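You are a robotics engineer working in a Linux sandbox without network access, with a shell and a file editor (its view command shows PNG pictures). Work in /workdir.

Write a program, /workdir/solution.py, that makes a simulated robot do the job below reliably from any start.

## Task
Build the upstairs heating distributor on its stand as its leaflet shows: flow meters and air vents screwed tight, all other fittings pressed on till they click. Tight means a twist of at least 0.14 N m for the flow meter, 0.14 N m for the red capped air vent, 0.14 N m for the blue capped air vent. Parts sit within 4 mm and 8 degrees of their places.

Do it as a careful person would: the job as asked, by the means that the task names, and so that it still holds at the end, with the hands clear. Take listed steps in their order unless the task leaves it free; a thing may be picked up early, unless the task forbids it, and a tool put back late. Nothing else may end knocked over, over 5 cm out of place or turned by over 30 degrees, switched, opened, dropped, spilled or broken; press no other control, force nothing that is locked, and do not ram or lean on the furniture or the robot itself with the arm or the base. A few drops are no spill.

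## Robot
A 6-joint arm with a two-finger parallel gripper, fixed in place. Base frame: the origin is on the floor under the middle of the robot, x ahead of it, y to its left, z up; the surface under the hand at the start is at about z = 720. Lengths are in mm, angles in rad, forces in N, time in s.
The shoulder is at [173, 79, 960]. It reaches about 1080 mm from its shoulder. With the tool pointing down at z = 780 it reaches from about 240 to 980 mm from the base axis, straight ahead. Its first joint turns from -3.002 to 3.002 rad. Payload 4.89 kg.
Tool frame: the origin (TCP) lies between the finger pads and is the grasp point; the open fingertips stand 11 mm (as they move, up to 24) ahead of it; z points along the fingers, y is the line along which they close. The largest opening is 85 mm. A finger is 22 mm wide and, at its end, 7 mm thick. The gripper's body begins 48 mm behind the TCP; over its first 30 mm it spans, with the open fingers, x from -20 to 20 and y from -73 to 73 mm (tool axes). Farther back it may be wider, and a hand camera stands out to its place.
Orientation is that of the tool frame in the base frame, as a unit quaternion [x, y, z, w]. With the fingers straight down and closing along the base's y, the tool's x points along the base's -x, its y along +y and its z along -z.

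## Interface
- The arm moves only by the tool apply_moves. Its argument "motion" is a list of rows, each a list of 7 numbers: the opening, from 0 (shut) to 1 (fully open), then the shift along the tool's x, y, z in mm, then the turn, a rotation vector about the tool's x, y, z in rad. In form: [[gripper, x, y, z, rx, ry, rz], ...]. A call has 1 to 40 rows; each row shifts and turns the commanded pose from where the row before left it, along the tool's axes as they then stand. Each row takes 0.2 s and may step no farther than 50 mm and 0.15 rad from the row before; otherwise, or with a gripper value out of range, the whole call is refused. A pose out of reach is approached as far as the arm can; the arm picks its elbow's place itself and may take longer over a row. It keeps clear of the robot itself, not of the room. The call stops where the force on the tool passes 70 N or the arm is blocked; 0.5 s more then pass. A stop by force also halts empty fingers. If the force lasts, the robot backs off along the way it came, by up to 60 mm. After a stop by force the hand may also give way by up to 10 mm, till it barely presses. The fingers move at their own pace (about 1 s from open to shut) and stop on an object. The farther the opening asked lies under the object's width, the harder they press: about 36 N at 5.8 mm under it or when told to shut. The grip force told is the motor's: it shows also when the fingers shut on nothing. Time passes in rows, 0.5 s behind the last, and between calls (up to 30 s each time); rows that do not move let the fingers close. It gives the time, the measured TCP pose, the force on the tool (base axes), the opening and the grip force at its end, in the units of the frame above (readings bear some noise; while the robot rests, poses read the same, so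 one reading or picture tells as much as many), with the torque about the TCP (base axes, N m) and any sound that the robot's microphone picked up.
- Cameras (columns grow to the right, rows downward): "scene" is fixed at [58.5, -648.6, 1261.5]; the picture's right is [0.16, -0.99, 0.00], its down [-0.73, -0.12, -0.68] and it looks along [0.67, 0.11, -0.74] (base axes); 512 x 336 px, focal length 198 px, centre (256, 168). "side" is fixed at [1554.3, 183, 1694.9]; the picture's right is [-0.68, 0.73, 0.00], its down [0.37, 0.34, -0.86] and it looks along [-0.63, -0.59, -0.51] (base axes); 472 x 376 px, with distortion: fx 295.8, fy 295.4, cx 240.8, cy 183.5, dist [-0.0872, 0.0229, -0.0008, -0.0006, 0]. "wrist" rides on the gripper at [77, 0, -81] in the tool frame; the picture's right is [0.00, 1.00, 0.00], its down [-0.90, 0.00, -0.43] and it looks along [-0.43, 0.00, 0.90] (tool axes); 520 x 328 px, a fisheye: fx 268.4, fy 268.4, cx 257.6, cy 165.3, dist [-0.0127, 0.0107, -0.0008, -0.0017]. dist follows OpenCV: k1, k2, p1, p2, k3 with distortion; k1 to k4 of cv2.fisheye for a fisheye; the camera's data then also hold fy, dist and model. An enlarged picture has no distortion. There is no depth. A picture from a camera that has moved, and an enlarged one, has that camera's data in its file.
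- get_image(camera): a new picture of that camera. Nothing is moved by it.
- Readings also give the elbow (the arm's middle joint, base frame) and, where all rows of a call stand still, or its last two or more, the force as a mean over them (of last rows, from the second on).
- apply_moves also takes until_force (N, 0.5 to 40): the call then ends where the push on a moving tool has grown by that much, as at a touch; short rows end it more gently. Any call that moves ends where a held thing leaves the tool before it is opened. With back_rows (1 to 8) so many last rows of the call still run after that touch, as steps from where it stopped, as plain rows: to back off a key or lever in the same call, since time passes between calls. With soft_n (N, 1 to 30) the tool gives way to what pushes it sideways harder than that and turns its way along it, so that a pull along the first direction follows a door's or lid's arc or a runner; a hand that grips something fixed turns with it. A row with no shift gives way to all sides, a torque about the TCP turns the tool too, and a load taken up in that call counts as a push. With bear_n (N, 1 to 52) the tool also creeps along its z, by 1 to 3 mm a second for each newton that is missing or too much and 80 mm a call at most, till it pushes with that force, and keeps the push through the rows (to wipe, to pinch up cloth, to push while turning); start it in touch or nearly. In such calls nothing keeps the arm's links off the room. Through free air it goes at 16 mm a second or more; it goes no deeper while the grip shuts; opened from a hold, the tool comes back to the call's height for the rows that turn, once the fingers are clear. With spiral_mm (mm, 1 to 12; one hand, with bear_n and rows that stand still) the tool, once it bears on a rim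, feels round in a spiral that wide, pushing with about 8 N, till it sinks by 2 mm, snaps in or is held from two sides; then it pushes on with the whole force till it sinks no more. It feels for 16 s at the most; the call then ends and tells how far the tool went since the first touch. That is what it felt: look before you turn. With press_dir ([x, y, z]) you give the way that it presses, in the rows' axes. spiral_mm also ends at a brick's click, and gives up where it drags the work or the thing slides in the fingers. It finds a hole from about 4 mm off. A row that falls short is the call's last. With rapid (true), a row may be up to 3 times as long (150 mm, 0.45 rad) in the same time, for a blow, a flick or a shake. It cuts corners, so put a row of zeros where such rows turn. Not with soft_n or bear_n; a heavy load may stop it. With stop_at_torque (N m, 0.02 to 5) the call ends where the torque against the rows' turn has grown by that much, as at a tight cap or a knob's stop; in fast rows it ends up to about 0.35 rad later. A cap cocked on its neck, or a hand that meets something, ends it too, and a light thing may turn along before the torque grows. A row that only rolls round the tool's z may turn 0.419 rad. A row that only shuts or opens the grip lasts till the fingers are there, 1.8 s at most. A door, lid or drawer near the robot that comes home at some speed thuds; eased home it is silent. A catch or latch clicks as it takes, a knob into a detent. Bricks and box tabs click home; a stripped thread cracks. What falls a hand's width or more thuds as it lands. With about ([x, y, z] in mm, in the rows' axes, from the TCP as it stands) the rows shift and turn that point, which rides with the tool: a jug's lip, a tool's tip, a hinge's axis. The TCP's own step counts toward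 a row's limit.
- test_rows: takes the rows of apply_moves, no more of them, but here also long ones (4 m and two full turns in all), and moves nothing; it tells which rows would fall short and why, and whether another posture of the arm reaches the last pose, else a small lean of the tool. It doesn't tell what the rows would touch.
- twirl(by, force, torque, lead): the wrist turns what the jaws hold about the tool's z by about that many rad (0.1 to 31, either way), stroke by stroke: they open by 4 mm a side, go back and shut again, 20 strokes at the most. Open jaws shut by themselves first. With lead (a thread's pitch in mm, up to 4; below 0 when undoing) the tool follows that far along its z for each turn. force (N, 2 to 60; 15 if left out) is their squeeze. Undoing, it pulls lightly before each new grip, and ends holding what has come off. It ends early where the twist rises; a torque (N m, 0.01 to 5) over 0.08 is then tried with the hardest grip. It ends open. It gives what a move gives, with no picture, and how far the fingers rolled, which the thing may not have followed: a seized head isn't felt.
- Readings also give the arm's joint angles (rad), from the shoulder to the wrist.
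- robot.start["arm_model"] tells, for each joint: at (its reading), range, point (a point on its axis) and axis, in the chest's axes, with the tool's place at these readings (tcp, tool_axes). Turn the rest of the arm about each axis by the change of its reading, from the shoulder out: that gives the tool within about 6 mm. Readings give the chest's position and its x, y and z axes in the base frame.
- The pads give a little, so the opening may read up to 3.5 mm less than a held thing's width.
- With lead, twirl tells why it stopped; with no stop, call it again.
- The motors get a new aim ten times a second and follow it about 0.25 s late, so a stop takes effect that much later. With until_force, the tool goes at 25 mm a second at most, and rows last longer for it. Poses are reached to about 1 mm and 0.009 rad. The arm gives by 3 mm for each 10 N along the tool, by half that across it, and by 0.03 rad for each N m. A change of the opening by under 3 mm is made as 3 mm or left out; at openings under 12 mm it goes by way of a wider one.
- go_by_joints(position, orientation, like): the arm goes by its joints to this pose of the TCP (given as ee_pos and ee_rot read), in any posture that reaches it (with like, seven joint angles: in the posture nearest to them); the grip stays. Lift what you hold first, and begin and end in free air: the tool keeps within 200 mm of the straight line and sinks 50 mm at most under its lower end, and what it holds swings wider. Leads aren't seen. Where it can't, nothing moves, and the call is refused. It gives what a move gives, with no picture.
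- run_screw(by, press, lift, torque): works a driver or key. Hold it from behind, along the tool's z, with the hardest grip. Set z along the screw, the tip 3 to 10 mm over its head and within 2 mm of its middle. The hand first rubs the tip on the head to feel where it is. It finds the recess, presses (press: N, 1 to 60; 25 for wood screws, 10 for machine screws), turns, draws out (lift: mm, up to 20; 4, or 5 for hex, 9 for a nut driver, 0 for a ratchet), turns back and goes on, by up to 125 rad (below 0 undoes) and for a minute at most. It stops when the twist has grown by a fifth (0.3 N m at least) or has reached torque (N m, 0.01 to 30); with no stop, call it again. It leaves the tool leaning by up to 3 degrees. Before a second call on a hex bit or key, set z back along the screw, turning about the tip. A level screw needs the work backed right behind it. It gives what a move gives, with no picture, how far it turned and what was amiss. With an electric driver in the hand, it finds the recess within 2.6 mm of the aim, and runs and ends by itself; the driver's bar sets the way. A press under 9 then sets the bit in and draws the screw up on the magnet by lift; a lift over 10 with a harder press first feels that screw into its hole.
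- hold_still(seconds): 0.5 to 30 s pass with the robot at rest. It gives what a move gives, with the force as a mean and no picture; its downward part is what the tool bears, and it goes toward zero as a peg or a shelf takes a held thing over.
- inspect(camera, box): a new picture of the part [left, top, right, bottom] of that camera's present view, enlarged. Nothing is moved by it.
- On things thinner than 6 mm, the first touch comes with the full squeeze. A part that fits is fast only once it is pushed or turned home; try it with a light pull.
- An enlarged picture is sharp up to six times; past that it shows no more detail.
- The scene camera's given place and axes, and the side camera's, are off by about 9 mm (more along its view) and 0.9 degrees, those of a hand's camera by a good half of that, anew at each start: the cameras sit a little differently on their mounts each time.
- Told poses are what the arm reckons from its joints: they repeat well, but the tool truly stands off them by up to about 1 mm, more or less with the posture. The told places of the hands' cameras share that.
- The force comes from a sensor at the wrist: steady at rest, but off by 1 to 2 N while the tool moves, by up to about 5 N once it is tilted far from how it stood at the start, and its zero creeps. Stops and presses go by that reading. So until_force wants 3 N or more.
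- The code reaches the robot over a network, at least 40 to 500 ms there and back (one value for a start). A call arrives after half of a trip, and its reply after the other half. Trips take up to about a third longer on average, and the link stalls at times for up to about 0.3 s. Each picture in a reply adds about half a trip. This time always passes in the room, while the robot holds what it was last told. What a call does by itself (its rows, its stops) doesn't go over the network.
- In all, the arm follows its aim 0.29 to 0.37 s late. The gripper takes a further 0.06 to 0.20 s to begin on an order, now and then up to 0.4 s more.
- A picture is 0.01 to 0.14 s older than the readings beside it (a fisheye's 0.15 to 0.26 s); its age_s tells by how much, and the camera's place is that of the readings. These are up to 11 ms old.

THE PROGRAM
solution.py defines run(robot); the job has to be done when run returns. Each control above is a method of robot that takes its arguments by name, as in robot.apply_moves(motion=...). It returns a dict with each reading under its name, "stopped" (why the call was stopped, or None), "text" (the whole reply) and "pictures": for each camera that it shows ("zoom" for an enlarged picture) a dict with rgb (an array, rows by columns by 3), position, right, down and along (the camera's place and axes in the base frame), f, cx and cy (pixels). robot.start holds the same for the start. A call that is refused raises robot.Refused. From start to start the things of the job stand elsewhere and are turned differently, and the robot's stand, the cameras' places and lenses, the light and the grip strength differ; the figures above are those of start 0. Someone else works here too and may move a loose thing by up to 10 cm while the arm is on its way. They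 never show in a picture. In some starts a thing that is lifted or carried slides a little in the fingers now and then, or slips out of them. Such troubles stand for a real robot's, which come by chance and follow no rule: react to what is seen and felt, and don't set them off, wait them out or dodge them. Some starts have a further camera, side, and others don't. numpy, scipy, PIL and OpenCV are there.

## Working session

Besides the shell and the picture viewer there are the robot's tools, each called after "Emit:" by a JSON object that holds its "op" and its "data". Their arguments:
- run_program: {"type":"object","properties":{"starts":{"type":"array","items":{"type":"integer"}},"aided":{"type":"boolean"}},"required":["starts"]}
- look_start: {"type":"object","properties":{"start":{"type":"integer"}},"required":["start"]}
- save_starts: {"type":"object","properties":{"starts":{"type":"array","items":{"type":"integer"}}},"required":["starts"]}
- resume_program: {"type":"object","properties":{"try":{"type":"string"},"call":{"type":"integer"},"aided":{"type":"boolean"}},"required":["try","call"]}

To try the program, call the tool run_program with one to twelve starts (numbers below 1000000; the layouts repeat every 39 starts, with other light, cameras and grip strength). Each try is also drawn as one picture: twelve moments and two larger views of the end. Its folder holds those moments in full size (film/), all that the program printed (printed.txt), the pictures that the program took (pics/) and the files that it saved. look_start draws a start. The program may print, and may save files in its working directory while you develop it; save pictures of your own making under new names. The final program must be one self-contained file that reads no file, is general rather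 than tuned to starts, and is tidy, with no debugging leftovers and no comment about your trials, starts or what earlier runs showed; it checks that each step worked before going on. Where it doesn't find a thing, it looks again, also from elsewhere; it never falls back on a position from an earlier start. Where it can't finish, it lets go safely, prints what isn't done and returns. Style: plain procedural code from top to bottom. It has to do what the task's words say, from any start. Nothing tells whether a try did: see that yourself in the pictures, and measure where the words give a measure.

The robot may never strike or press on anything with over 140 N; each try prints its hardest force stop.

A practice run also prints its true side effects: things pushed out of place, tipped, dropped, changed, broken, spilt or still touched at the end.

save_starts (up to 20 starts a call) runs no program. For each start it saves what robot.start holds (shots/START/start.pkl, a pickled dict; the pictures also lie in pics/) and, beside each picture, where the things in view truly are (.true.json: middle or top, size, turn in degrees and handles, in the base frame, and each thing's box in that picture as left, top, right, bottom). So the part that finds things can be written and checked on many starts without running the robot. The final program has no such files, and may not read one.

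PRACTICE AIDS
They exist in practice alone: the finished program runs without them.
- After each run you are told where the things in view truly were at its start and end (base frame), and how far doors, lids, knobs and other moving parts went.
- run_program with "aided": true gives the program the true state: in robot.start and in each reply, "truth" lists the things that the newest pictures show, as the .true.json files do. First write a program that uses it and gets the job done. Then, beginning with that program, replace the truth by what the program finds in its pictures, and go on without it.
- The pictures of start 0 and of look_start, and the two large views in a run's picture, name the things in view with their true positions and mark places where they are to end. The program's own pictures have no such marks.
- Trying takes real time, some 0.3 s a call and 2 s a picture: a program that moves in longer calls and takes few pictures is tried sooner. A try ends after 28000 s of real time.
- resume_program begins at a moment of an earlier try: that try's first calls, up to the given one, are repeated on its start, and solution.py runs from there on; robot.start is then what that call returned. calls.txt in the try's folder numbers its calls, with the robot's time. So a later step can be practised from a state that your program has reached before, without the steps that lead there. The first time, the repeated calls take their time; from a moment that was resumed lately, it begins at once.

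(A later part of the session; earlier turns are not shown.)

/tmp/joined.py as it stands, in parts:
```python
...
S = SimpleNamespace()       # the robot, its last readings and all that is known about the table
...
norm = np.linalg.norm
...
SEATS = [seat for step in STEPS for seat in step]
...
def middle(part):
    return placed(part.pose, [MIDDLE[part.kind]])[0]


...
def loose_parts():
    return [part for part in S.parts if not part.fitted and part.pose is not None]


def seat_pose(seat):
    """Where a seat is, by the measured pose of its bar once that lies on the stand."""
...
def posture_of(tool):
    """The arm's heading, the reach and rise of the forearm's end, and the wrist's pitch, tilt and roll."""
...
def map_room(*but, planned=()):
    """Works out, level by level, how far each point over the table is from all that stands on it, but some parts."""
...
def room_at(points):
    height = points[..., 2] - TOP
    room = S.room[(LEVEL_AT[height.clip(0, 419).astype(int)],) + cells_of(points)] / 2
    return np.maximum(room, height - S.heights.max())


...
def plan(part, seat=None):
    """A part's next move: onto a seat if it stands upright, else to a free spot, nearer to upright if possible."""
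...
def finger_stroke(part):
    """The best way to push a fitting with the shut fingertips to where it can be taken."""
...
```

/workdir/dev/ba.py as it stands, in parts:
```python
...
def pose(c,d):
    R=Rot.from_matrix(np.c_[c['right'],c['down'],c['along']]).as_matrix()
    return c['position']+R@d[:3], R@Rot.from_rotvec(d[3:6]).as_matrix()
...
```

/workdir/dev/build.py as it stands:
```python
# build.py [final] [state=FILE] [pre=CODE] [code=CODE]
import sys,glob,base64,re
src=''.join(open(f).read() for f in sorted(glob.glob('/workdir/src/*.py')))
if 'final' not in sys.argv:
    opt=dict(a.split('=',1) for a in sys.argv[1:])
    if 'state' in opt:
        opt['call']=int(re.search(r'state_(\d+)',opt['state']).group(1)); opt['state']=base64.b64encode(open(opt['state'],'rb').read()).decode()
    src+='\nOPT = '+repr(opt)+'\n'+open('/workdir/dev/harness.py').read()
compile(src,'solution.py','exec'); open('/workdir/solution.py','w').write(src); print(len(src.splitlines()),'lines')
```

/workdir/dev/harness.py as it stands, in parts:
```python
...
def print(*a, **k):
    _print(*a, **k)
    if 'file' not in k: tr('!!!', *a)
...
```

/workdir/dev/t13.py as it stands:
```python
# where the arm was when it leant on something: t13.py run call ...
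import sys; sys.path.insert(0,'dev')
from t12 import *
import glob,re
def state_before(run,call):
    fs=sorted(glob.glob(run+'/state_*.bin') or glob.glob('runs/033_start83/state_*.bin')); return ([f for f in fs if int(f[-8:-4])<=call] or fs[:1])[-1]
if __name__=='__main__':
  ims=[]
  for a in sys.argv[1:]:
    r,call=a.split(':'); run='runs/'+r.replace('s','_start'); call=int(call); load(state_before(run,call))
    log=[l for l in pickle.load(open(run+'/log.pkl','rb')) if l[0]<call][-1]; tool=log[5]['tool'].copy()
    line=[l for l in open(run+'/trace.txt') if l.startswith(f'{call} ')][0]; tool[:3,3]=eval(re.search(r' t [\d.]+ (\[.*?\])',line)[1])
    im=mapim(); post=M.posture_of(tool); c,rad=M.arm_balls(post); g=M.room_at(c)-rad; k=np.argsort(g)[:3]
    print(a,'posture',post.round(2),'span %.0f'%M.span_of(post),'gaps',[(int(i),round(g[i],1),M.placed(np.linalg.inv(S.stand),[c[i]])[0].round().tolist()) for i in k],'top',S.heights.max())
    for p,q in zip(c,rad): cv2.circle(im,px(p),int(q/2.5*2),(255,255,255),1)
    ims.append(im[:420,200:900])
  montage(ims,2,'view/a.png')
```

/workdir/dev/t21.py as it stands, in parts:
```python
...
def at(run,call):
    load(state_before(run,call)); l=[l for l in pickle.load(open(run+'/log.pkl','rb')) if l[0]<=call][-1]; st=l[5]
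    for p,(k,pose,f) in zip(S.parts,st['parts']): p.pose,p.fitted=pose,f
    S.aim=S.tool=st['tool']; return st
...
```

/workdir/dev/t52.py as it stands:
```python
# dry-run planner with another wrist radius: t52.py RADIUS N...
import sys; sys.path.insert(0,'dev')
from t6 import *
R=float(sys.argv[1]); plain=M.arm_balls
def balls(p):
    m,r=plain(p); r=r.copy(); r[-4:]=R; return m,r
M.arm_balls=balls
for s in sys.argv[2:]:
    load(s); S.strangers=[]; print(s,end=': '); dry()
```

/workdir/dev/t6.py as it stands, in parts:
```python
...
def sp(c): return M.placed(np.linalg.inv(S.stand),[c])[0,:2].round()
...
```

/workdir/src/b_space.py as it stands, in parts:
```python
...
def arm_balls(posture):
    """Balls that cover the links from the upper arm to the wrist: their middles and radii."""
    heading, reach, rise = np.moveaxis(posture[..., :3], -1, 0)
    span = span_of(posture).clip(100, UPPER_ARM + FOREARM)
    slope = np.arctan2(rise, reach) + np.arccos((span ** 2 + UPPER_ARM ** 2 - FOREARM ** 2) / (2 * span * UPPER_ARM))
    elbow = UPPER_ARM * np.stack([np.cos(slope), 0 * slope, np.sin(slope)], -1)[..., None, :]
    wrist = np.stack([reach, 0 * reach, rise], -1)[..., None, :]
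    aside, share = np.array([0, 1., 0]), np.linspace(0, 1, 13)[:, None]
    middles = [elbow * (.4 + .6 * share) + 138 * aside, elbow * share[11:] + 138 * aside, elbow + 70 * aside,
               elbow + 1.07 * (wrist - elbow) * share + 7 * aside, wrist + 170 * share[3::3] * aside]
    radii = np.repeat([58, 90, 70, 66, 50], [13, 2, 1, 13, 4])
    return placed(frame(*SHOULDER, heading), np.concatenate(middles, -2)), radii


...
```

```bash
cd /workdir && pkill -f t52.py; cat /tmp/r50.txt; echo; cat /tmp/r60.txt; (OMP_NUM_THREADS=1 python dev/t52.py 60 12 17 27 31 > /tmp/r60b.txt 2>&1 &) ; OMP_NUM_THREADS=1 timeout 400 python dev/t52.py 60 15 24 22 16 > /tmp/r60c.txt 2>&1; sleep 15; cat /tmp/r60b.txt /tmp/r60c.txt
```

```text
0: 40 moves; travel 357 cpu 49  RESCUE meter>34L RESCUE actua>22
1: 40 moves; travel 393 cpu 51  RESCUE clip>16
2: 42 moves; travel 430 cpu 52  RESCUE clip>15 RESCUE blue >14
3: 40 moves; travel 380 cpu 48 
4: 36 moves; travel 328 cpu 45  RESCUE actua>35L RESCUE red h>18
5: 40 moves; travel 406 cpu 53  RESCUE clip>13 RESCUE actua>37L
6: 37 moves; travel 357 cpu 49  RESCUE clip>13 | blue =38
8: 41 moves; travel 393 cpu 60  RESCUE blue >34L RESCUE meter>37L RESCUE red h>14
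9: 39 moves; travel 377 cpu 55  RESCUE red h>35L
10: 38 moves; travel 357 cpu 52 
11: 39 moves; travel 365 cpu 65  RESCUE clip>13 RESCUE actua>23

0: 40 moves; travel 358 cpu 48  RESCUE meter>34L RESCUE actua>22
1: 40 moves; travel 385 cpu 50  RESCUE clip>16
2: 42 moves; travel 430 cpu 52  RESCUE clip>15 RESCUE blue >14
3: 40 moves; travel 380 cpu 48 
4: 36 moves; travel 328 cpu 45  RESCUE actua>35L RESCUE red h>18
5: 40 moves; travel 402 cpu 51  RESCUE clip>13 RESCUE actua>37L
6: 37 moves; travel 357 cpu 49  RESCUE clip>13 | blue =38
8: 41 moves; travel 400 cpu 59  RESCUE clip>18 RESCUE blue >34L RESCUE meter>37L RESCUE red h>15
9: 39 moves; travel 383 cpu 55  RESCUE red h>35L
10: 38 moves; travel 357 cpu 51 
12: 36 moves; travel 299 cpu 57  RESCUE clip>15 RESCUE clip>46 RESCUE meter [123.  98.] NO PLAN RESCUE blue >14 RESCUE meter [123.  98.] NO PLAN RESCUE meter [123.  98.] NO PLAN | meter NO PLAN (array([ 309., -242.]), np.float64(986.0)) | meter NO PLAN (array([123.,  98.]), np.float64(600.0))
17: 30 moves; travel 285 cpu 48  RESCUE meter>37L RESCUE blue >20 | meter NO PLAN (array([  81., -262.]), np.float64(977.0)) | actuator NO PLAN (array([ 388., -207.]), np.float64(1031.0)) | actuator NO PLAN (array([ 299., -245.]), np.float64(1026.0))
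27: 39 moves; travel 358 cpu 68  RESCUE clip>14
31: 38 moves; travel 369 cpu 68  RESCUE meter [ 124. -102.] NO PLAN RESCUE red h>34L RESCUE meter>42L | clip=33 | clip=35
15: 42 moves; travel 416 cpu 76  RESCUE actua>38L RESCUE blue >35L RESCUE blue >15
24: 42 moves; travel 396 cpu 62  RESCUE actua>38L RESCUE blue >13
22: 34 moves; travel 347 cpu 62  RESCUE clip>13 | meter NO PLAN (array([ 317., -184.]), np.float64(978.0))
16: 40 moves; travel 391 cpu 69  RESCUE clip>13 RESCUE blue >21 RESCUE meter>42L RESCUE meter>40L
```

```bash
cd /workdir && (OMP_NUM_THREADS=1 python dev/t52.py 50 12 31 > /tmp/r50b.txt 2>&1 &) ; cat > dev/t53.py <<'E'
import sys; sys.path.insert(0,'dev')
from t21 import *
plain=M.arm_balls
for run,call,kind,where,seat in (('runs/048_start7812',186,'meter',(38,120),None),('runs/048_start7817',292,'clip',(-207,111),5)):
  for R in (50,56,60,63):
    def balls(p):
        m,r=plain(p); r=r.copy(); r[-4:]=R; return m,r
    M.arm_balls=balls
    at(run,call); S.strangers=[]; S.setbacks=[]
    p=min((p for p in M.loose_parts() if p.kind==kind),key=lambda p:np.linalg.norm(sp(M.middle(p))-where))
    m=M.plan(p,M.seat_pose(M.SEATS[seat]) if seat else None)
    if not m: print(run,R,None); s=M.finger_stroke(p); print('  nudge',s.cost); continue
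    T=p.pose@m.grasp.pose; M.map_room(p); l,r=plain(M.posture_of(T))
    print(run,R,'cost',round(m.cost,1),'final',m.final,'grasp',round(m.grasp.cost,1),'w',m.grasp.width,'swing',m.grasp.swing/M.DEG,'toolz',T[:3,2]@S.stand[:3,:3],'gap50',(M.room_at(l)-r)[29:])
E
OMP_NUM_THREADS=1 python dev/t53.py; sleep 45; cat /tmp/r50b.txt
```

```text
runs/048_start7812 50 cost 40.9 final False grasp 5.5 w 26 swing 119.99999999999999 toolz [ 0.49 -0.1  -0.87] gap50 [25.5 22.5 10.5  9.5]
runs/048_start7812 56 cost 40.9 final False grasp 5.5 w 26 swing 119.99999999999999 toolz [ 0.49 -0.1  -0.87] gap50 [25.5 22.5 10.5  9.5]
runs/048_start7812 60 cost 41.8 final False grasp 6.5 w 26 swing 119.99999999999999 toolz [ 0.49 -0.1  -0.87] gap50 [21.  20.  11.5 13. ]
runs/048_start7812 63 None
  nudge 46.76304456669693
runs/048_start7817 50 cost 5.6 final True grasp 2.4 w 55 swing 7.499999999999999 toolz [-0.03 -0.13 -0.99] gap50 [39.5 12.5 11.5 32. ]
runs/048_start7817 56 cost 5.6 final True grasp 2.4 w 55 swing 7.499999999999999 toolz [-0.03 -0.13 -0.99] gap50 [39.5 12.5 11.5 32. ]
runs/048_start7817 60 cost 6.9 final True grasp 3.7 w 55 swing 7.499999999999999 toolz [-0.03 -0.13 -0.99] gap50 [39.5 14.  14.5 32.5]
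runs/048_start7817 63 cost 8.6 final True grasp 5.4 w 55 swing 7.499999999999999 toolz [-0.03 -0.13 -0.99] gap50 [39.5 16.  18.  31.5]
```

```bash
sleep 30; cat /tmp/r50b.txt
```

```text
12: 36 moves; travel 284 cpu 62  RESCUE clip>15 RESCUE clip>46 RESCUE meter [123.  98.] NO PLAN RESCUE blue >14 RESCUE meter [123.  98.] NO PLAN RESCUE meter [123.  98.] NO PLAN | meter NO PLAN (array([ 309., -242.]), np.float64(986.0)) | meter NO PLAN (array([123.,  98.]), np.float64(600.0))
```

```bash
cd /workdir && sed -i 's/radii = np.repeat(\[58, 90, 70, 66, 50\]/radii = np.repeat([58, 90, 70, 66, 60]/' src/b_space.py && grep -n "np.repeat(\[58" src/b_space.py && cat /tmp/r50b.txt | tail -1 | cut -c1-200; python dev/build.py final && awk 'length>120' solution.py | wc -l && python -m pyflakes solution.py 2>&1 | head; cp solution.py dev/final_049.py; rm -rf /tmp/src_049; cp -r src /tmp/src_049
```

```text
56:    radii = np.repeat([58, 90, 70, 66, 60], [13, 2, 1, 13, 4])
12: 36 moves; travel 284 cpu 62  RESCUE clip>15 RESCUE clip>46 RESCUE meter [123.  98.] NO PLAN RESCUE blue >14 RESCUE meter [123.  98.] NO PLAN RESCUE meter [123.  98.] NO PLAN | meter NO PLAN (array
1897 lines
0
python3.13: No module named pyflakes
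```

Emit:
{"op": "run_program", "data": {"starts": [11726,11727,11728,11729,11730,11731,11732,11733,11734,11735,11736,11737], "aided": false}}

```text
start 11726: the program ran to its end; ended at 2309 s after 640 calls; force stops 0; side effects: none; picture: runs/049_start11726/film.png
truly, at the start (base frame, mm): flow bar middle [677.0, -441.0, 750.0], turned 45.0 degrees; return bar middle [721.0, -486.0, 750.0], turned 45.0 degrees; saddle clip middle [481.0, -531.0, 731.0], turned 46.0 degrees; saddle clip middle [305.0, -632.0, 731.0], turned -153.0 degrees; saddle clip middle [222.0, -428.0, 731.0], turned -22.0 degrees; saddle clip middle [543.0, -665.0, 731.0], turned -144.0 degrees; flow meter middle [1005.0, -220.0, 733.0], turned 100.0 degrees; flow meter middle [763.0, -16.0, 733.0], turned -10.0 degrees; flow meter middle [910.0, -65.0, 733.0], turned -150.0 degrees; flow meter middle [924.0, -154.0, 733.0], turned -72.0 degrees; red capped air vent middle [863.0, -22.0, 735.0], turned -131.0 degrees; blue capped air vent middle [270.0, -368.0, 735.0], turned 47.0 degrees; valve actuator middle [883.0, -285.0, 740.0], turned -72.0 degrees; valve actuator middle [790.0, -145.0, 740.0], turned -114.0 degrees; valve actuator middle [825.0, 50.0, 740.0], turned 126.0 degrees; valve actuator middle [720.0, -83.0, 740.0], turned -96.0 degrees
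truly, at the end (base frame, mm): flow bar middle [539.0, -302.0, 800.0], turned 45.0 degrees; return bar middle [603.0, -366.0, 767.0], turned 45.0 degrees; saddle clip middle [707.0, -261.0, 777.0], turned 45.0 degrees; saddle clip middle [481.0, -361.0, 810.0], turned -135.0 degrees; saddle clip middle [644.0, -198.0, 810.0], turned 45.0 degrees; saddle clip middle [545.0, -424.0, 777.0], turned -135.0 degrees; flow meter middle [510.0, -332.0, 846.0], turned -140.0 degrees; flow meter middle [581.0, -261.0, 846.0], turned -126.0 degrees; flow meter middle [545.0, -296.0, 846.0], turned -123.0 degrees; flow meter middle [616.0, -225.0, 846.0], turned 86.0 degrees; red capped air vent middle [673.0, -167.0, 842.0], turned -116.0 degrees; blue capped air vent middle [738.0, -231.0, 809.0], turned -142.0 degrees; valve actuator middle [680.0, -289.0, 810.0], turned 42.0 degrees; valve actuator middle [573.0, -395.0, 810.0], turned -112.0 degrees; valve actuator middle [644.0, -324.0, 810.0], turned -101.0 degrees; valve actuator middle [609.0, -360.0, 810.0], turned 76.0 degrees

start 11727: the program ran to its end; ended at 2285 s after 719 calls; force stops 0; side effects: none; picture: runs/049_start11727/film.png
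truly, at the start (base frame, mm): flow bar middle [641.0, -476.0, 750.0], turned 45.0 degrees; return bar middle [686.0, -521.0, 750.0], turned 45.0 degrees; saddle clip middle [356.0, -756.0, 731.0], turned -129.0 degrees; saddle clip middle [415.0, -522.0, 731.0], turned 65.0 degrees; saddle clip middle [508.0, -711.0, 731.0], turned 152.0 degrees; saddle clip middle [407.0, -704.0, 731.0], turned -107.0 degrees; flow meter middle [819.0, -220.0, 733.0], turned -85.0 degrees; flow meter middle [462.0, -278.0, 733.0], turned -178.0 degrees; flow meter middle [796.0, -501.0, 733.0], turned -67.0 degrees; flow meter middle [855.0, -160.0, 733.0], turned 154.0 degrees; red capped air vent middle [699.0, -171.0, 735.0], turned -54.0 degrees; blue capped air vent middle [167.0, -514.0, 735.0], turned -159.0 degrees; valve actuator middle [818.0, -30.0, 740.0], turned -40.0 degrees; valve actuator middle [663.0, -14.0, 740.0], turned 115.0 degrees; valve actuator middle [859.0, -338.0, 740.0], turned -55.0 degrees; valve actuator middle [741.0, -88.0, 740.0], turned -144.0 degrees
truly, at the end (base frame, mm): flow bar middle [503.0, -338.0, 800.0], turned 45.0 degrees; return bar middle [567.0, -402.0, 767.0], turned 45.0 degrees; saddle clip middle [509.0, -460.0, 777.0], turned -135.0 degrees; saddle clip middle [446.0, -396.0, 810.0], turned 45.0 degrees; saddle clip middle [672.0, -297.0, 777.0], turned -135.0 degrees; saddle clip middle [608.0, -233.0, 810.0], turned -134.0 degrees; flow meter middle [474.0, -368.0, 846.0], turned 39.0 degrees; flow meter middle [545.0, -297.0, 846.0], turned 33.0 degrees; flow meter middle [580.0, -261.0, 846.0], turned 96.0 degrees; flow meter middle [509.0, -332.0, 846.0], turned -129.0 degrees; red capped air vent middle [637.0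, -203.0, 842.0], turned -22.0 degrees; blue capped air vent middle [701.0, -266.0, 809.0], turned -12.0 degrees; valve actuator middle [538.0, -431.0, 810.0], turned -135.0 degrees; valve actuator middle [573.0, -396.0, 810.0], turned -138.0 degrees; valve actuator middle [644.0, -325.0, 810.0], turned 38.0 degrees; valve actuator middle [608.0, -360.0, 810.0], turned -107.0 degrees
Setback: the return bar left the fingers.
Setback: the hand could not rise.
Setback: the actuator left the fingers.
Setback: the hand could not rise.
Setback: something lies where the actuator was to go.

start 11728: the program ran to its end; ended at 2110 s after 636 calls; force stops 0; side effects: none; picture: runs/049_start11728/film.png
truly, at the start (base frame, mm): flow bar middle [606.0, -512.0, 750.0], turned 45.0 degrees; return bar middle [651.0, -556.0, 750.0], turned 45.0 degrees; saddle clip middle [382.0, -801.0, 731.0], turned 135.0 degrees; saddle clip middle [296.0, -565.0, 731.0], turned -157.0 degrees; saddle clip middle [259.0, -434.0, 731.0], turned -156.0 degrees; saddle clip middle [409.0, -600.0, 731.0], turned -19.0 degrees; flow meter middle [757.0, -237.0, 733.0], turned -119.0 degrees; flow meter middle [351.0, -345.0, 733.0], turned -140.0 degrees; flow meter middle [887.0, -260.0, 733.0], turned 72.0 degrees; flow meter middle [569.0, -136.0, 733.0], turned -5.0 degrees; red capped air vent middle [691.0, -28.0, 735.0], turned 34.0 degrees; blue capped air vent middle [338.0, -637.0, 735.0], turned 61.0 degrees; valve actuator middle [812.0, -314.0, 740.0], turned 112.0 degrees; valve actuator middle [496.0, -250.0, 740.0], turned 159.0 degrees; valve actuator middle [709.0, -130.0, 740.0], turned -63.0 degrees; valve actuator middle [762.0, -67.0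, 740.0], turned -141.0 degrees
truly, at the end (base frame, mm): flow bar middle [468.0, -373.0, 800.0], turned 45.0 degrees; return bar middle [532.0, -437.0, 767.0], turned 45.0 degrees; saddle clip middle [573.0, -269.0, 810.0], turned -135.0 degrees; saddle clip middle [410.0, -431.0, 810.0], turned -135.0 degrees; saddle clip middle [636.0, -332.0, 777.0], turned -135.0 degrees; saddle clip middle [474.0, -495.0, 777.0], turned 45.0 degrees; flow meter middle [474.0, -367.0, 846.0], turned 40.0 degrees; flow meter middle [544.0, -296.0, 846.0], turned -71.0 degrees; flow meter middle [439.0, -403.0, 846.0], turned -116.0 degrees; flow meter middle [509.0, -332.0, 846.0], turned 48.0 degrees; red capped air vent middle [602.0, -238.0, 842.0], turned -77.0 degrees; blue capped air vent middle [666.0, -302.0, 809.0], turned -78.0 degrees; valve actuator middle [573.0, -396.0, 810.0], turned -148.0 degrees; valve actuator middle [608.0, -360.0, 810.0], turned -86.0 degrees; valve actuator middle [503.0, -467.0, 810.0], turned 57.0 degrees; valve actuator middle [538.0, -431.0, 810.0], turned -130.0 degrees
Setback: the return bar left the fingers.
Setback: the meter left the fingers.
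Setback: something lies where the actuator was to go.

start 11729: the program ran to its end; ended at 2230 s after 709 calls; force stops 0; side effects: none; picture: runs/049_start11729/film.png
truly, at the start (base frame, mm): flow bar middle [677.0, -583.0, 750.0], turned 45.0 degrees; return bar middle [721.0, -627.0, 750.0], turned 45.0 degrees; saddle clip middle [473.0, -671.0, 731.0], turned -159.0 degrees; saddle clip middle [380.0, -720.0, 731.0], turned 164.0 degrees; saddle clip middle [378.0, -642.0, 731.0], turned 157.0 degrees; saddle clip middle [274.0, -622.0, 731.0], turned 105.0 degrees; flow meter middle [803.0, -228.0, 733.0], turned 139.0 degrees; flow meter middle [849.0, -186.0, 733.0], turned 18.0 degrees; flow meter middle [871.0, -379.0, 733.0], turned -2.0 degrees; flow meter middle [963.0, -203.0, 733.0], turned 73.0 degrees; red capped air vent middle [716.0, -73.0, 735.0], turned -109.0 degrees; blue capped air vent middle [484.0, -908.0, 735.0], turned -31.0 degrees; valve actuator middle [853.0, -72.0, 740.0], turned -86.0 degrees; valve actuator middle [656.0, -239.0, 740.0], turned 60.0 degrees; valve actuator middle [975.0, -304.0, 740.0], turned -133.0 degrees; valve actuator middle [823.0, -322.0, 740.0], turned -56.0 degrees
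truly, at the end (base frame, mm): flow bar middle [539.0, -444.0, 800.0], turned 45.0 degrees; return bar middle [602.0, -508.0, 767.0], turned 45.0 degrees; saddle clip middle [545.0, -566.0, 777.0], turned -135.0 degrees; saddle clip middle [481.0, -502.0, 810.0], turned -135.0 degrees; saddle clip middle [644.0, -339.0, 810.0], turned -135.0 degrees; saddle clip middle [707.0, -403.0, 777.0], turned -135.0 degrees; flow meter middle [580.0, -402.0, 846.0], turned -92.0 degrees; flow meter middle [545.0, -438.0, 846.0], turned -131.0 degrees; flow meter middle [616.0, -367.0, 846.0], turned 12.0 degrees; flow meter middle [510.0, -473.0, 846.0], turned -130.0 degrees; red capped air vent middle [673.0, -308.0, 842.0], turned 56.0 degrees; blue capped air vent middle [737.0, -373.0, 809.0], turned -99.0 degrees; valve actuator middle [608.0, -502.0, 810.0], turned 27.0 degrees; valve actuator middle [643.0, -466.0, 810.0], turned 165.0 degrees; valve actuator middle [573.0, -537.0, 810.0], turned 170.0 degrees; valve actuator middle [679.0, -431.0, 810.0], turned 21.0 degrees
Setback: the meter left the fingers.
Setback: the meter left the fingers.
Setback: the meter left the fingers.
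Setback: the actuator left the fingers.
Setback: the actuator left the fingers.

start 11730: the program ran to its end; ended at 81 s after 48 calls; force stops 0; side effects: none; picture: runs/049_start11730/film.png
truly, at the start (base frame, mm): flow bar middle [748.0, -512.0, 750.0], turned 45.0 degrees; return bar middle [792.0, -556.0, 750.0], turned 45.0 degrees; saddle clip middle [541.0, -678.0, 731.0], turned 92.0 degrees; saddle clip middle [448.0, -777.0, 731.0], turned 84.0 degrees; saddle clip middle [299.0, -561.0, 731.0], turned 47.0 degrees; saddle clip middle [443.0, -652.0, 731.0], turned -162.0 degrees; flow meter middle [1001.0, -287.0, 733.0], turned -174.0 degrees; flow meter middle [720.0, -111.0, 733.0], turned 53.0 degrees; flow meter middle [782.0, -200.0, 733.0], turned 83.0 degrees; flow meter middle [864.0, -258.0, 733.0], turned -10.0 degrees; red capped air vent middle [881.0, -88.0, 735.0], turned -102.0 degrees; blue capped air vent middle [358.0, -620.0, 735.0], turned -155.0 degrees; valve actuator middle [958.0, -183.0, 740.0], turned -131.0 degrees; valve actuator middle [1000.0, -96.0, 740.0], turned -124.0 degrees; valve actuator middle [993.0, -397.0, 740.0], turned -139.0 degrees; valve actuator middle [943.0, -2.0, 740.0], turned 19.0 degrees
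truly, at the end (base frame, mm): flow bar middle [748.0, -512.0, 750.0], turned 45.0 degrees; return bar middle [792.0, -556.0, 750.0], turned 45.0 degrees; saddle clip middle [541.0, -678.0, 731.0], turned 92.0 degrees; saddle clip middle [448.0, -777.0, 731.0], turned 84.0 degrees; saddle clip middle [299.0, -561.0, 731.0], turned 47.0 degrees; saddle clip middle [443.0, -652.0, 731.0], turned -162.0 degrees; flow meter middle [1001.0, -287.0, 733.0], turned -174.0 degrees; flow meter middle [720.0, -111.0, 733.0], turned 53.0 degrees; flow meter middle [782.0, -200.0, 733.0], turned 83.0 degrees; flow meter middle [864.0, -258.0, 733.0], turned -10.0 degrees; red capped air vent middle [881.0, -88.0, 735.0], turned -102.0 degrees; blue capped air vent middle [358.0, -620.0, 735.0], turned -155.0 degrees; valve actuator middle [958.0, -183.0, 740.0], turned -131.0 degrees; valve actuator middle [1000.0, -96.0, 740.0], turned -124.0 degrees; valve actuator middle [993.0, -397.0, 740.0], turned -139.0 degrees; valve actuator middle [943.0, -2.0, 740.0], turned 19.0 degrees
Setback: the stand is nowhere to be seen.
Setback: the stand is nowhere to be seen.
Setback: the stand is nowhere to be seen.
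Not done. Still to be put on: flow bar, return bar, clip, clip, clip, clip, blue vent, red vent, meter, meter, meter, meter, actuator, actuator, actuator, actuator, blue handle, red handle, blue dial, red dial

start 11731: the program ran to its end; ended at 2323 s after 660 calls; force stops 0; side effects: none; picture: runs/049_start11731/film.png
truly, at the start (base frame, mm): flow bar middle [677.0, -512.0, 750.0], turned 45.0 degrees; return bar middle [721.0, -556.0, 750.0], turned 45.0 degrees; saddle clip middle [341.0, -459.0, 731.0], turned 151.0 degrees; saddle clip middle [229.0, -425.0, 731.0], turned 101.0 degrees; saddle clip middle [519.0, -696.0, 731.0], turned -125.0 degrees; saddle clip middle [487.0, -616.0, 731.0], turned 162.0 degrees; flow meter middle [975.0, -336.0, 733.0], turned 53.0 degrees; flow meter middle [755.0, -366.0, 733.0], turned 24.0 degrees; flow meter middle [847.0, -22.0, 733.0], turned -152.0 degrees; flow meter middle [978.0, -181.0, 733.0], turned 51.0 degrees; red capped air vent middle [693.0, 6.0, 735.0], turned -53.0 degrees; blue capped air vent middle [448.0, -712.0, 735.0], turned 176.0 degrees; valve actuator middle [720.0, -163.0, 740.0], turned 75.0 degrees; valve actuator middle [930.0, -283.0, 740.0], turned -87.0 degrees; valve actuator middle [858.0, -158.0, 740.0], turned -136.0 degrees; valve actuator middle [793.0, -221.0, 740.0], turned 161.0 degrees
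truly, at the end (base frame, mm): flow bar middle [538.0, -374.0, 800.0], turned 45.0 degrees; return bar middle [602.0, -438.0, 767.0], turned 45.0 degrees; saddle clip middle [481.0, -431.0, 810.0], turned -135.0 degrees; saddle clip middle [707.0, -332.0, 777.0], turned -135.0 degrees; saddle clip middle [545.0, -495.0, 777.0], turned -135.0 degrees; saddle clip middle [644.0, -269.0, 810.0], turned -135.0 degrees; flow meter middle [509.0, -403.0, 846.0], turned -97.0 degrees; flow meter middle [544.0, -368.0, 846.0], turned -128.0 degrees; flow meter middle [615.0, -297.0, 846.0], turned 1.0 degrees; flow meter middle [579.0, -332.0, 846.0], turned -141.0 degrees; red capped air vent middle [672.0, -239.0, 842.0], turned -49.0 degrees; blue capped air vent middle [736.0, -302.0, 809.0], turned 68.0 degrees; valve actuator middle [573.0, -467.0, 810.0], turned -127.0 degrees; valve actuator middle [678.0, -360.0, 810.0], turned 71.0 degrees; valve actuator middle [643.0, -396.0, 810.0], turned 65.0 degrees; valve actuator middle [608.0, -432.0, 810.0], turned -51.0 degrees
Setback: the return bar does not lie right in its cradles.
Setback: the meter left the fingers.
Setback: the meter left the fingers.

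start 11732: the program ran to its end; ended at 2183 s after 680 calls; force stops 0; side effects: none; picture: runs/049_start11732/film.png
truly, at the start (base frame, mm): flow bar middle [606.0, -512.0, 750.0], turned 45.0 degrees; return bar middle [651.0, -556.0, 750.0], turned 45.0 degrees; saddle clip middle [126.0, -567.0, 731.0], turned 26.0 degrees; saddle clip middle [360.0, -543.0, 731.0], turned 27.0 degrees; saddle clip middle [187.0, -607.0, 731.0], turned -15.0 degrees; saddle clip middle [237.0, -513.0, 731.0], turned 55.0 degrees; flow meter middle [639.0, -664.0, 733.0], turned -45.0 degrees; flow meter middle [773.0, -8.0, 733.0], turned 68.0 degrees; flow meter middle [747.0, -173.0, 733.0], turned -45.0 degrees; flow meter middle [837.0, -333.0, 733.0], turned 13.0 degrees; red capped air vent middle [737.0, -305.0, 735.0], turned 56.0 degrees; blue capped air vent middle [404.0, -793.0, 735.0], turned -113.0 degrees; valve actuator middle [920.0, -275.0, 740.0], turned -180.0 degrees; valve actuator middle [583.0, -180.0, 740.0], turned -171.0 degrees; valve actuator middle [616.0, -17.0, 740.0], turned 20.0 degrees; valve actuator middle [869.0, -148.0, 740.0], turned 124.0 degrees
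truly, at the end (base frame, mm): flow bar middle [468.0, -374.0, 800.0], turned 45.0 degrees; return bar middle [531.0, -437.0, 767.0], turned 45.0 degrees; saddle clip middle [410.0, -431.0, 810.0], turned 45.0 degrees; saddle clip middle [474.0, -495.0, 777.0], turned 45.0 degrees; saddle clip middle [636.0, -332.0, 777.0], turned 45.0 degrees; saddle clip middle [573.0, -269.0, 810.0], turned 45.0 degrees; flow meter middle [509.0, -332.0, 846.0], turned 62.0 degrees; flow meter middle [439.0, -403.0, 846.0], turned 166.0 degrees; flow meter middle [544.0, -297.0, 846.0], turned 12.0 degrees; flow meter middle [474.0, -368.0, 846.0], turned -108.0 degrees; red capped air vent middle [602.0, -239.0, 842.0], turned -69.0 degrees; blue capped air vent middle [666.0, -302.0, 809.0], turned -110.0 degrees; valve actuator middle [573.0, -396.0, 810.0], turned -84.0 degrees; valve actuator middle [608.0, -360.0, 810.0], turned 77.0 degrees; valve actuator middle [537.0, -431.0, 810.0], turned 63.0 degrees; valve actuator middle [502.0, -466.0, 810.0], turned -96.0 degrees
Setback: the meter left the fingers.
Setback: the meter left the fingers.
Setback: the meter left the fingers.
Setback: the meter left the fingers.

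start 11733: the program ran to its end; ended at 2109 s after 602 calls; force stops 0; side effects: none; picture: runs/049_start11733/film.png
truly, at the start (base frame, mm): flow bar middle [609.0, -16.0, 750.0], turned -90.0 degrees; return bar middle [546.0, -16.0, 750.0], turned -90.0 degrees; saddle clip middle [661.0, 222.0, 731.0], turned 11.0 degrees; saddle clip middle [881.0, 10.0, 731.0], turned 168.0 degrees; saddle clip middle [785.0, 363.0, 731.0], turned -120.0 degrees; saddle clip middle [534.0, 366.0, 731.0], turned 75.0 degrees; flow meter middle [556.0, -378.0, 733.0], turned -39.0 degrees; flow meter middle [594.0, -291.0, 733.0], turned 124.0 degrees; flow meter middle [569.0, -449.0, 733.0], turned 32.0 degrees; flow meter middle [953.0, -329.0, 733.0], turned -120.0 degrees; red capped air vent middle [870.0, -171.0, 735.0], turned -119.0 degrees; blue capped air vent middle [488.0, 103.0, 735.0], turned -7.0 degrees; valve actuator middle [745.0, -299.0, 740.0], turned -55.0 degrees; valve actuator middle [668.0, -364.0, 740.0], turned -84.0 degrees; valve actuator middle [795.0, -386.0, 740.0], turned 7.0 degrees; valve actuator middle [751.0, -481.0, 740.0], turned -30.0 degrees
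truly, at the end (base frame, mm): flow bar middle [805.0, -16.0, 800.0], turned -90.0 degrees; return bar middle [715.0, -15.0, 767.0], turned -90.0 degrees; saddle clip middle [805.0, 65.0, 810.0], turned -91.0 degrees; saddle clip middle [805.0, -165.0, 810.0], turned 89.0 degrees; saddle clip middle [715.0, -165.0, 777.0], turned -90.0 degrees; saddle clip middle [715.0, 65.0, 777.0], turned 90.0 degrees; flow meter middle [805.0, -74.0, 846.0], turned -143.0 degrees; flow meter middle [805.0, -24.0, 846.0], turned -96.0 degrees; flow meter middle [805.0, -124.0, 846.0], turned 51.0 degrees; flow meter middle [805.0, 26.0, 846.0], turned 59.0 degrees; red capped air vent middle [804.0, -206.0, 842.0], turned -112.0 degrees; blue capped air vent middle [714.0, -206.0, 809.0], turned 107.0 degrees; valve actuator middle [715.0, -74.0, 810.0], turned -124.0 degrees; valve actuator middle [715.0, 26.0, 810.0], turned 148.0 degrees; valve actuator middle [715.0, -24.0, 810.0], turned -133.0 degrees; valve actuator middle [715.0, -124.0, 810.0], turned 125.0 degrees
Setback: the meter left the fingers.
Setback: the actuator left the fingers.
Setback: the fingers did not shut on the red handle as they should.

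start 11734: the program ran to its end; ended at 1964 s after 601 calls; force stops 0; side effects: none; picture: runs/049_start11734/film.png
truly, at the start (base frame, mm): flow bar middle [712.0, -477.0, 750.0], turned 45.0 degrees; return bar middle [757.0, -521.0, 750.0], turned 45.0 degrees; saddle clip middle [291.0, -472.0, 731.0], turned 38.0 degrees; saddle clip middle [487.0, -561.0, 731.0], turned 46.0 degrees; saddle clip middle [548.0, -767.0, 731.0], turned 66.0 degrees; saddle clip middle [364.0, -503.0, 731.0], turned -107.0 degrees; flow meter middle [778.0, -331.0, 749.0], turned -6.0 degrees; flow meter middle [948.0, -296.0, 733.0], turned 60.0 degrees; flow meter middle [989.0, -67.0, 733.0], turned -85.0 degrees; flow meter middle [956.0, -140.0, 733.0], turned 161.0 degrees; red capped air vent middle [1006.0, -234.0, 735.0], turned -96.0 degrees; blue capped air vent middle [331.0, -647.0, 735.0], turned 111.0 degrees; valve actuator middle [891.0, -206.0, 740.0], turned -2.0 degrees; valve actuator middle [749.0, -176.0, 740.0], turned -132.0 degrees; valve actuator middle [675.0, -130.0, 740.0], turned -161.0 degrees; valve actuator middle [883.0, -72.0, 740.0], turned 14.0 degrees
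truly, at the end (base frame, mm): flow bar middle [574.0, -337.0, 800.0], turned 45.0 degrees; return bar middle [636.0, -402.0, 767.0], turned 45.0 degrees; saddle clip middle [742.0, -297.0, 777.0], turned 45.0 degrees; saddle clip middle [580.0, -460.0, 777.0], turned 45.0 degrees; saddle clip middle [679.0, -233.0, 810.0], turned 45.0 degrees; saddle clip middle [516.0, -396.0, 810.0], turned -135.0 degrees; flow meter middle [616.0, -296.0, 846.0], turned 41.0 degrees; flow meter middle [580.0, -331.0, 846.0], turned -128.0 degrees; flow meter middle [545.0, -367.0, 846.0], turned -137.0 degrees; flow meter middle [651.0, -261.0, 846.0], turned -143.0 degrees; red capped air vent middle [709.0, -202.0, 842.0], turned -21.0 degrees; blue capped air vent middle [771.0, -267.0, 809.0], turned -44.0 degrees; valve actuator middle [642.0, -396.0, 810.0], turned -124.0 degrees; valve actuator middle [678.0, -361.0, 810.0], turned 43.0 degrees; valve actuator middle [713.0, -325.0, 810.0], turned 57.0 degrees; valve actuator middle [607.0, -432.0, 810.0], turned -133.0 degrees

start 11735: the program ran to its end; ended at 1941 s after 589 calls; force stops 0; side effects: none; picture: runs/049_start11735/film.png
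truly, at the start (base frame, mm): flow bar middle [747.0, -441.0, 750.0], turned 45.0 degrees; return bar middle [792.0, -486.0, 750.0], turned 45.0 degrees; saddle clip middle [574.0, -543.0, 731.0], turned 135.0 degrees; saddle clip middle [418.0, -656.0, 731.0], turned -22.0 degrees; saddle clip middle [592.0, -211.0, 731.0], turned -48.0 degrees; saddle clip middle [531.0, -781.0, 731.0], turned -60.0 degrees; flow meter middle [940.0, -134.0, 733.0], turned 22.0 degrees; flow meter middle [823.0, -148.0, 733.0], turned 47.0 degrees; flow meter middle [841.0, -66.0, 733.0], turned -48.0 degrees; flow meter middle [922.0, -190.0, 733.0], turned 127.0 degrees; red capped air vent middle [916.0, -51.0, 735.0], turned -18.0 degrees; blue capped air vent middle [534.0, -610.0, 735.0], turned -86.0 degrees; valve actuator middle [792.0, -19.0, 740.0], turned -117.0 degrees; valve actuator middle [751.0, -79.0, 740.0], turned -61.0 degrees; valve actuator middle [952.0, 52.0, 740.0], turned -131.0 degrees; valve actuator middle [1022.0, -322.0, 740.0], turned -107.0 degrees
truly, at the end (base frame, mm): flow bar middle [609.0, -303.0, 800.0], turned 45.0 degrees; return bar middle [673.0, -367.0, 767.0], turned 45.0 degrees; saddle clip middle [552.0, -361.0, 810.0], turned -135.0 degrees; saddle clip middle [615.0, -424.0, 777.0], turned 45.0 degrees; saddle clip middle [714.0, -198.0, 810.0], turned 45.0 degrees; saddle clip middle [778.0, -261.0, 777.0], turned 45.0 degrees; flow meter middle [650.0, -261.0, 846.0], turned 89.0 degrees; flow meter middle [580.0, -332.0, 846.0], turned 29.0 degrees; flow meter middle [615.0, -297.0, 846.0], turned -115.0 degrees; flow meter middle [685.0, -226.0, 846.0], turned 87.0 degrees; red capped air vent middle [743.0, -168.0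, 842.0], turned -101.0 degrees; blue capped air vent middle [807.0, -232.0, 809.0], turned -99.0 degrees; valve actuator middle [714.0, -325.0, 810.0], turned -117.0 degrees; valve actuator middle [749.0, -290.0, 810.0], turned 68.0 degrees; valve actuator middle [679.0, -361.0, 810.0], turned 74.0 degrees; valve actuator middle [643.0, -396.0, 810.0], turned 122.0 degrees
Setback: the clip is no longer where it was.

start 11736: the program ran to its end; ended at 2100 s after 617 calls; force stops 0; side effects: none; picture: runs/049_start11736/film.png
truly, at the start (base frame, mm): flow bar middle [841.0, 166.0, 750.0], turned 90.0 degrees; return bar middle [904.0, 166.0, 750.0], turned 90.0 degrees; saddle clip middle [686.0, -112.0, 731.0], turned -112.0 degrees; saddle clip middle [514.0, -161.0, 731.0], turned -151.0 degrees; saddle clip middle [573.0, 95.0, 731.0], turned 83.0 degrees; saddle clip middle [854.0, -86.0, 731.0], turned 4.0 degrees; flow meter middle [737.0, 404.0, 733.0], turned 73.0 degrees; flow meter middle [574.0, 196.0, 733.0], turned -176.0 degrees; flow meter middle [974.0, 293.0, 733.0], turned 29.0 degrees; flow meter middle [794.0, 411.0, 733.0], turned 146.0 degrees; red capped air vent middle [814.0, 604.0, 735.0], turned 11.0 degrees; blue capped air vent middle [912.0, -119.0, 735.0], turned 12.0 degrees; valve actuator middle [578.0, 286.0, 740.0], turned -121.0 degrees; valve actuator middle [870.0, 435.0, 740.0], turned 114.0 degrees; valve actuator middle [512.0, 570.0, 740.0], turned -22.0 degrees; valve actuator middle [722.0, 488.0, 740.0], turned -50.0 degrees
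truly, at the end (base frame, mm): flow bar middle [645.0, 168.0, 800.0], turned 90.0 degrees; return bar middle [735.0, 167.0, 767.0], turned 90.0 degrees; saddle clip middle [735.0, 315.0, 777.0], turned -90.0 degrees; saddle clip middle [645.0, 85.0, 810.0], turned -90.0 degrees; saddle clip middle [735.0, 85.0, 777.0], turned 91.0 degrees; saddle clip middle [645.0, 315.0, 810.0], turned 90.0 degrees; flow meter middle [645.0, 126.0, 846.0], turned -138.0 degrees; flow meter middle [645.0, 276.0, 846.0], turned 95.0 degrees; flow meter middle [645.0, 176.0, 846.0], turned -85.0 degrees; flow meter middle [645.0, 226.0, 846.0], turned 69.0 degrees; red capped air vent middle [644.0, 358.0, 842.0], turned 112.0 degrees; blue capped air vent middle [734.0, 357.0, 809.0], turned -32.0 degrees; valve actuator middle [735.0, 225.0, 810.0], turned 87.0 degrees; valve actuator middle [735.0, 275.0, 810.0], turned -36.0 degrees; valve actuator middle [735.0, 175.0, 810.0], turned 118.0 degrees; valve actuator middle [735.0, 125.0, 810.0], turned 129.0 degrees
Setback: the blue vent is no longer where it was.

start 11737: the program ran to its end; ended at 2305 s after 752 calls; force stops 0; side effects: none; picture: runs/049_start11737/film.png
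truly, at the start (base frame, mm): flow bar middle [747.0, -441.0, 750.0], turned 45.0 degrees; return bar middle [792.0, -486.0, 750.0], turned 45.0 degrees; saddle clip middle [346.0, -531.0, 731.0], turned 115.0 degrees; saddle clip middle [492.0, -472.0, 731.0], turned -19.0 degrees; saddle clip middle [470.0, -587.0, 731.0], turned -165.0 degrees; saddle clip middle [404.0, -630.0, 731.0], turned -162.0 degrees; flow meter middle [1006.0, -372.0, 733.0], turned -75.0 degrees; flow meter middle [659.0, -169.0, 733.0], turned 24.0 degrees; flow meter middle [858.0, -149.0, 733.0], turned 33.0 degrees; flow meter middle [965.0, -294.0, 733.0], turned -40.0 degrees; red capped air vent middle [952.0, 74.0, 735.0], turned -66.0 degrees; blue capped air vent middle [491.0, -746.0, 735.0], turned -90.0 degrees; valve actuator middle [1015.0, -121.0, 740.0], turned 114.0 degrees; valve actuator middle [770.0, -57.0, 740.0], turned -7.0 degrees; valve actuator middle [1086.0, -228.0, 740.0], turned 121.0 degrees; valve actuator middle [982.0, -197.0, 740.0], turned -52.0 degrees
truly, at the end (base frame, mm): flow bar middle [608.0, -303.0, 800.0], turned 45.0 degrees; return bar middle [673.0, -366.0, 767.0], turned 45.0 degrees; saddle clip middle [714.0, -198.0, 810.0], turned -135.0 degrees; saddle clip middle [552.0, -361.0, 810.0], turned 45.0 degrees; saddle clip middle [778.0, -262.0, 777.0], turned -135.0 degrees; saddle clip middle [615.0, -424.0, 777.0], turned -135.0 degrees; flow meter middle [579.0, -332.0, 846.0], turned 145.0 degrees; flow meter middle [614.0, -297.0, 846.0], turned -147.0 degrees; flow meter middle [685.0, -226.0, 846.0], turned 79.0 degrees; flow meter middle [650.0, -262.0, 846.0], turned -103.0 degrees; red capped air vent middle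 [743.0, -168.0, 842.0], turned -94.0 degrees; blue capped air vent middle [808.0, -231.0, 809.0], turned -156.0 degrees; valve actuator middle [750.0, -289.0, 810.0], turned 4.0 degrees; valve actuator middle [715.0, -324.0, 810.0], turned -118.0 degrees; valve actuator middle [644.0, -395.0, 810.0], turned 137.0 degrees; valve actuator middle [679.0, -360.0, 810.0], turned 61.0 degrees
Setback: the clip left the fingers.
Setback: the actuator left the fingers.
Setback: the actuator left the fingers.
```

```bash
cd /workdir && ls runs/049_start11730/pics | head -40 && cat dev/mp.py dev/ends.py && head -30 runs/049_start11730/calls.txt | cut -c1-200
```

```text
000_scene.json
000_scene.png
000_side.json
000_side.png
000_wrist.json
000_wrist.png
003_zoom.json
003_zoom.png
006_zoom.json
006_zoom.png
008_zoom.json
008_zoom.png
011_zoom.json
011_zoom.png
013_zoom.json
013_zoom.png
016_zoom.json
016_zoom.png
018_zoom.json
018_zoom.png
024_zoom.json
024_zoom.png
026_zoom.json
026_zoom.png
029_zoom.json
029_zoom.png
031_zoom.json
031_zoom.png
034_zoom.json
034_zoom.png
037_zoom.json
037_zoom.png
039_zoom.json
039_zoom.png
044_zoom.json
044_zoom.png
046_zoom.json
046_zoom.png
049_zoom.json
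049_zoom.png
# montage of a run's own pictures: mp.py runs/X n,n,n [cols] [scale]
import sys,cv2,numpy as np
ims=[]
for n in sys.argv[2].split(','):
    im=cv2.imread(f'{sys.argv[1]}/pics/{int(n):03d}_zoom.png'); cv2.putText(im,n,(5,25),0,.9,(255,255,0),2); ims.append(im)
cols=int(sys.argv[3]) if len(sys.argv)>3 else 3; sc=float(sys.argv[4]) if len(sys.argv)>4 else 1
h=max(i.shape[0] for i in ims); w=max(i.shape[1] for i in ims); ims=[np.pad(i,((0,h-i.shape[0]),(0,w-i.shape[1]),(0,0))) for i in ims]
ims+=[ims[0]*0]*(-len(ims)%cols); m=np.vstack([np.hstack(ims[i:i+cols]) for i in range(0,len(ims),cols)])
cv2.imwrite('view/a.png',cv2.resize(m,None,fx=sc,fy=sc,interpolation=cv2.INTER_AREA))
# the large wrist view at the end of each try of a run: ends.py 044
import sys,glob,cv2,numpy as np
ims=[]
for f in sorted(glob.glob(f'runs/{sys.argv[1]}_start*')):
    im=cv2.imread(f+'/film.png')[600:,640:].copy(); cv2.putText(im,f.split('start')[1],(500,390),0,1,(255,255,0),2); ims.append(im)
ims+=[ims[0]*0]*(-len(ims)%3); cv2.imwrite('view/a.png',np.vstack([np.hstack(ims[i:i+3]) for i in range(0,len(ims),3)]))
1 1.3 s apply_moves
2 3.1 s apply_moves
3 3.8 s inspect
4 5.1 s apply_moves
5 5.8 s inspect
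6 8.7 s apply_moves
7 9.3 s inspect
8 12.9 s apply_moves
9 13.5 s inspect
10 16.1 s apply_moves
11 16.8 s inspect
12 19.5 s apply_moves
13 20.1 s inspect
14 24.2 s apply_moves
15 24.9 s inspect
16 27.7 s apply_moves
17 28.7 s apply_moves
18 30.1 s apply_moves
19 30.7 s inspect
20 32.5 s apply_moves
21 33.1 s inspect
22 35.9 s apply_moves
23 36.6 s inspect
24 40.8 s apply_moves
25 41.4 s inspect
26 44.1 s apply_moves
27 44.8 s inspect
28 47.5 s apply_moves
29 48.1 s inspect
30 51.5 s apply_moves
```

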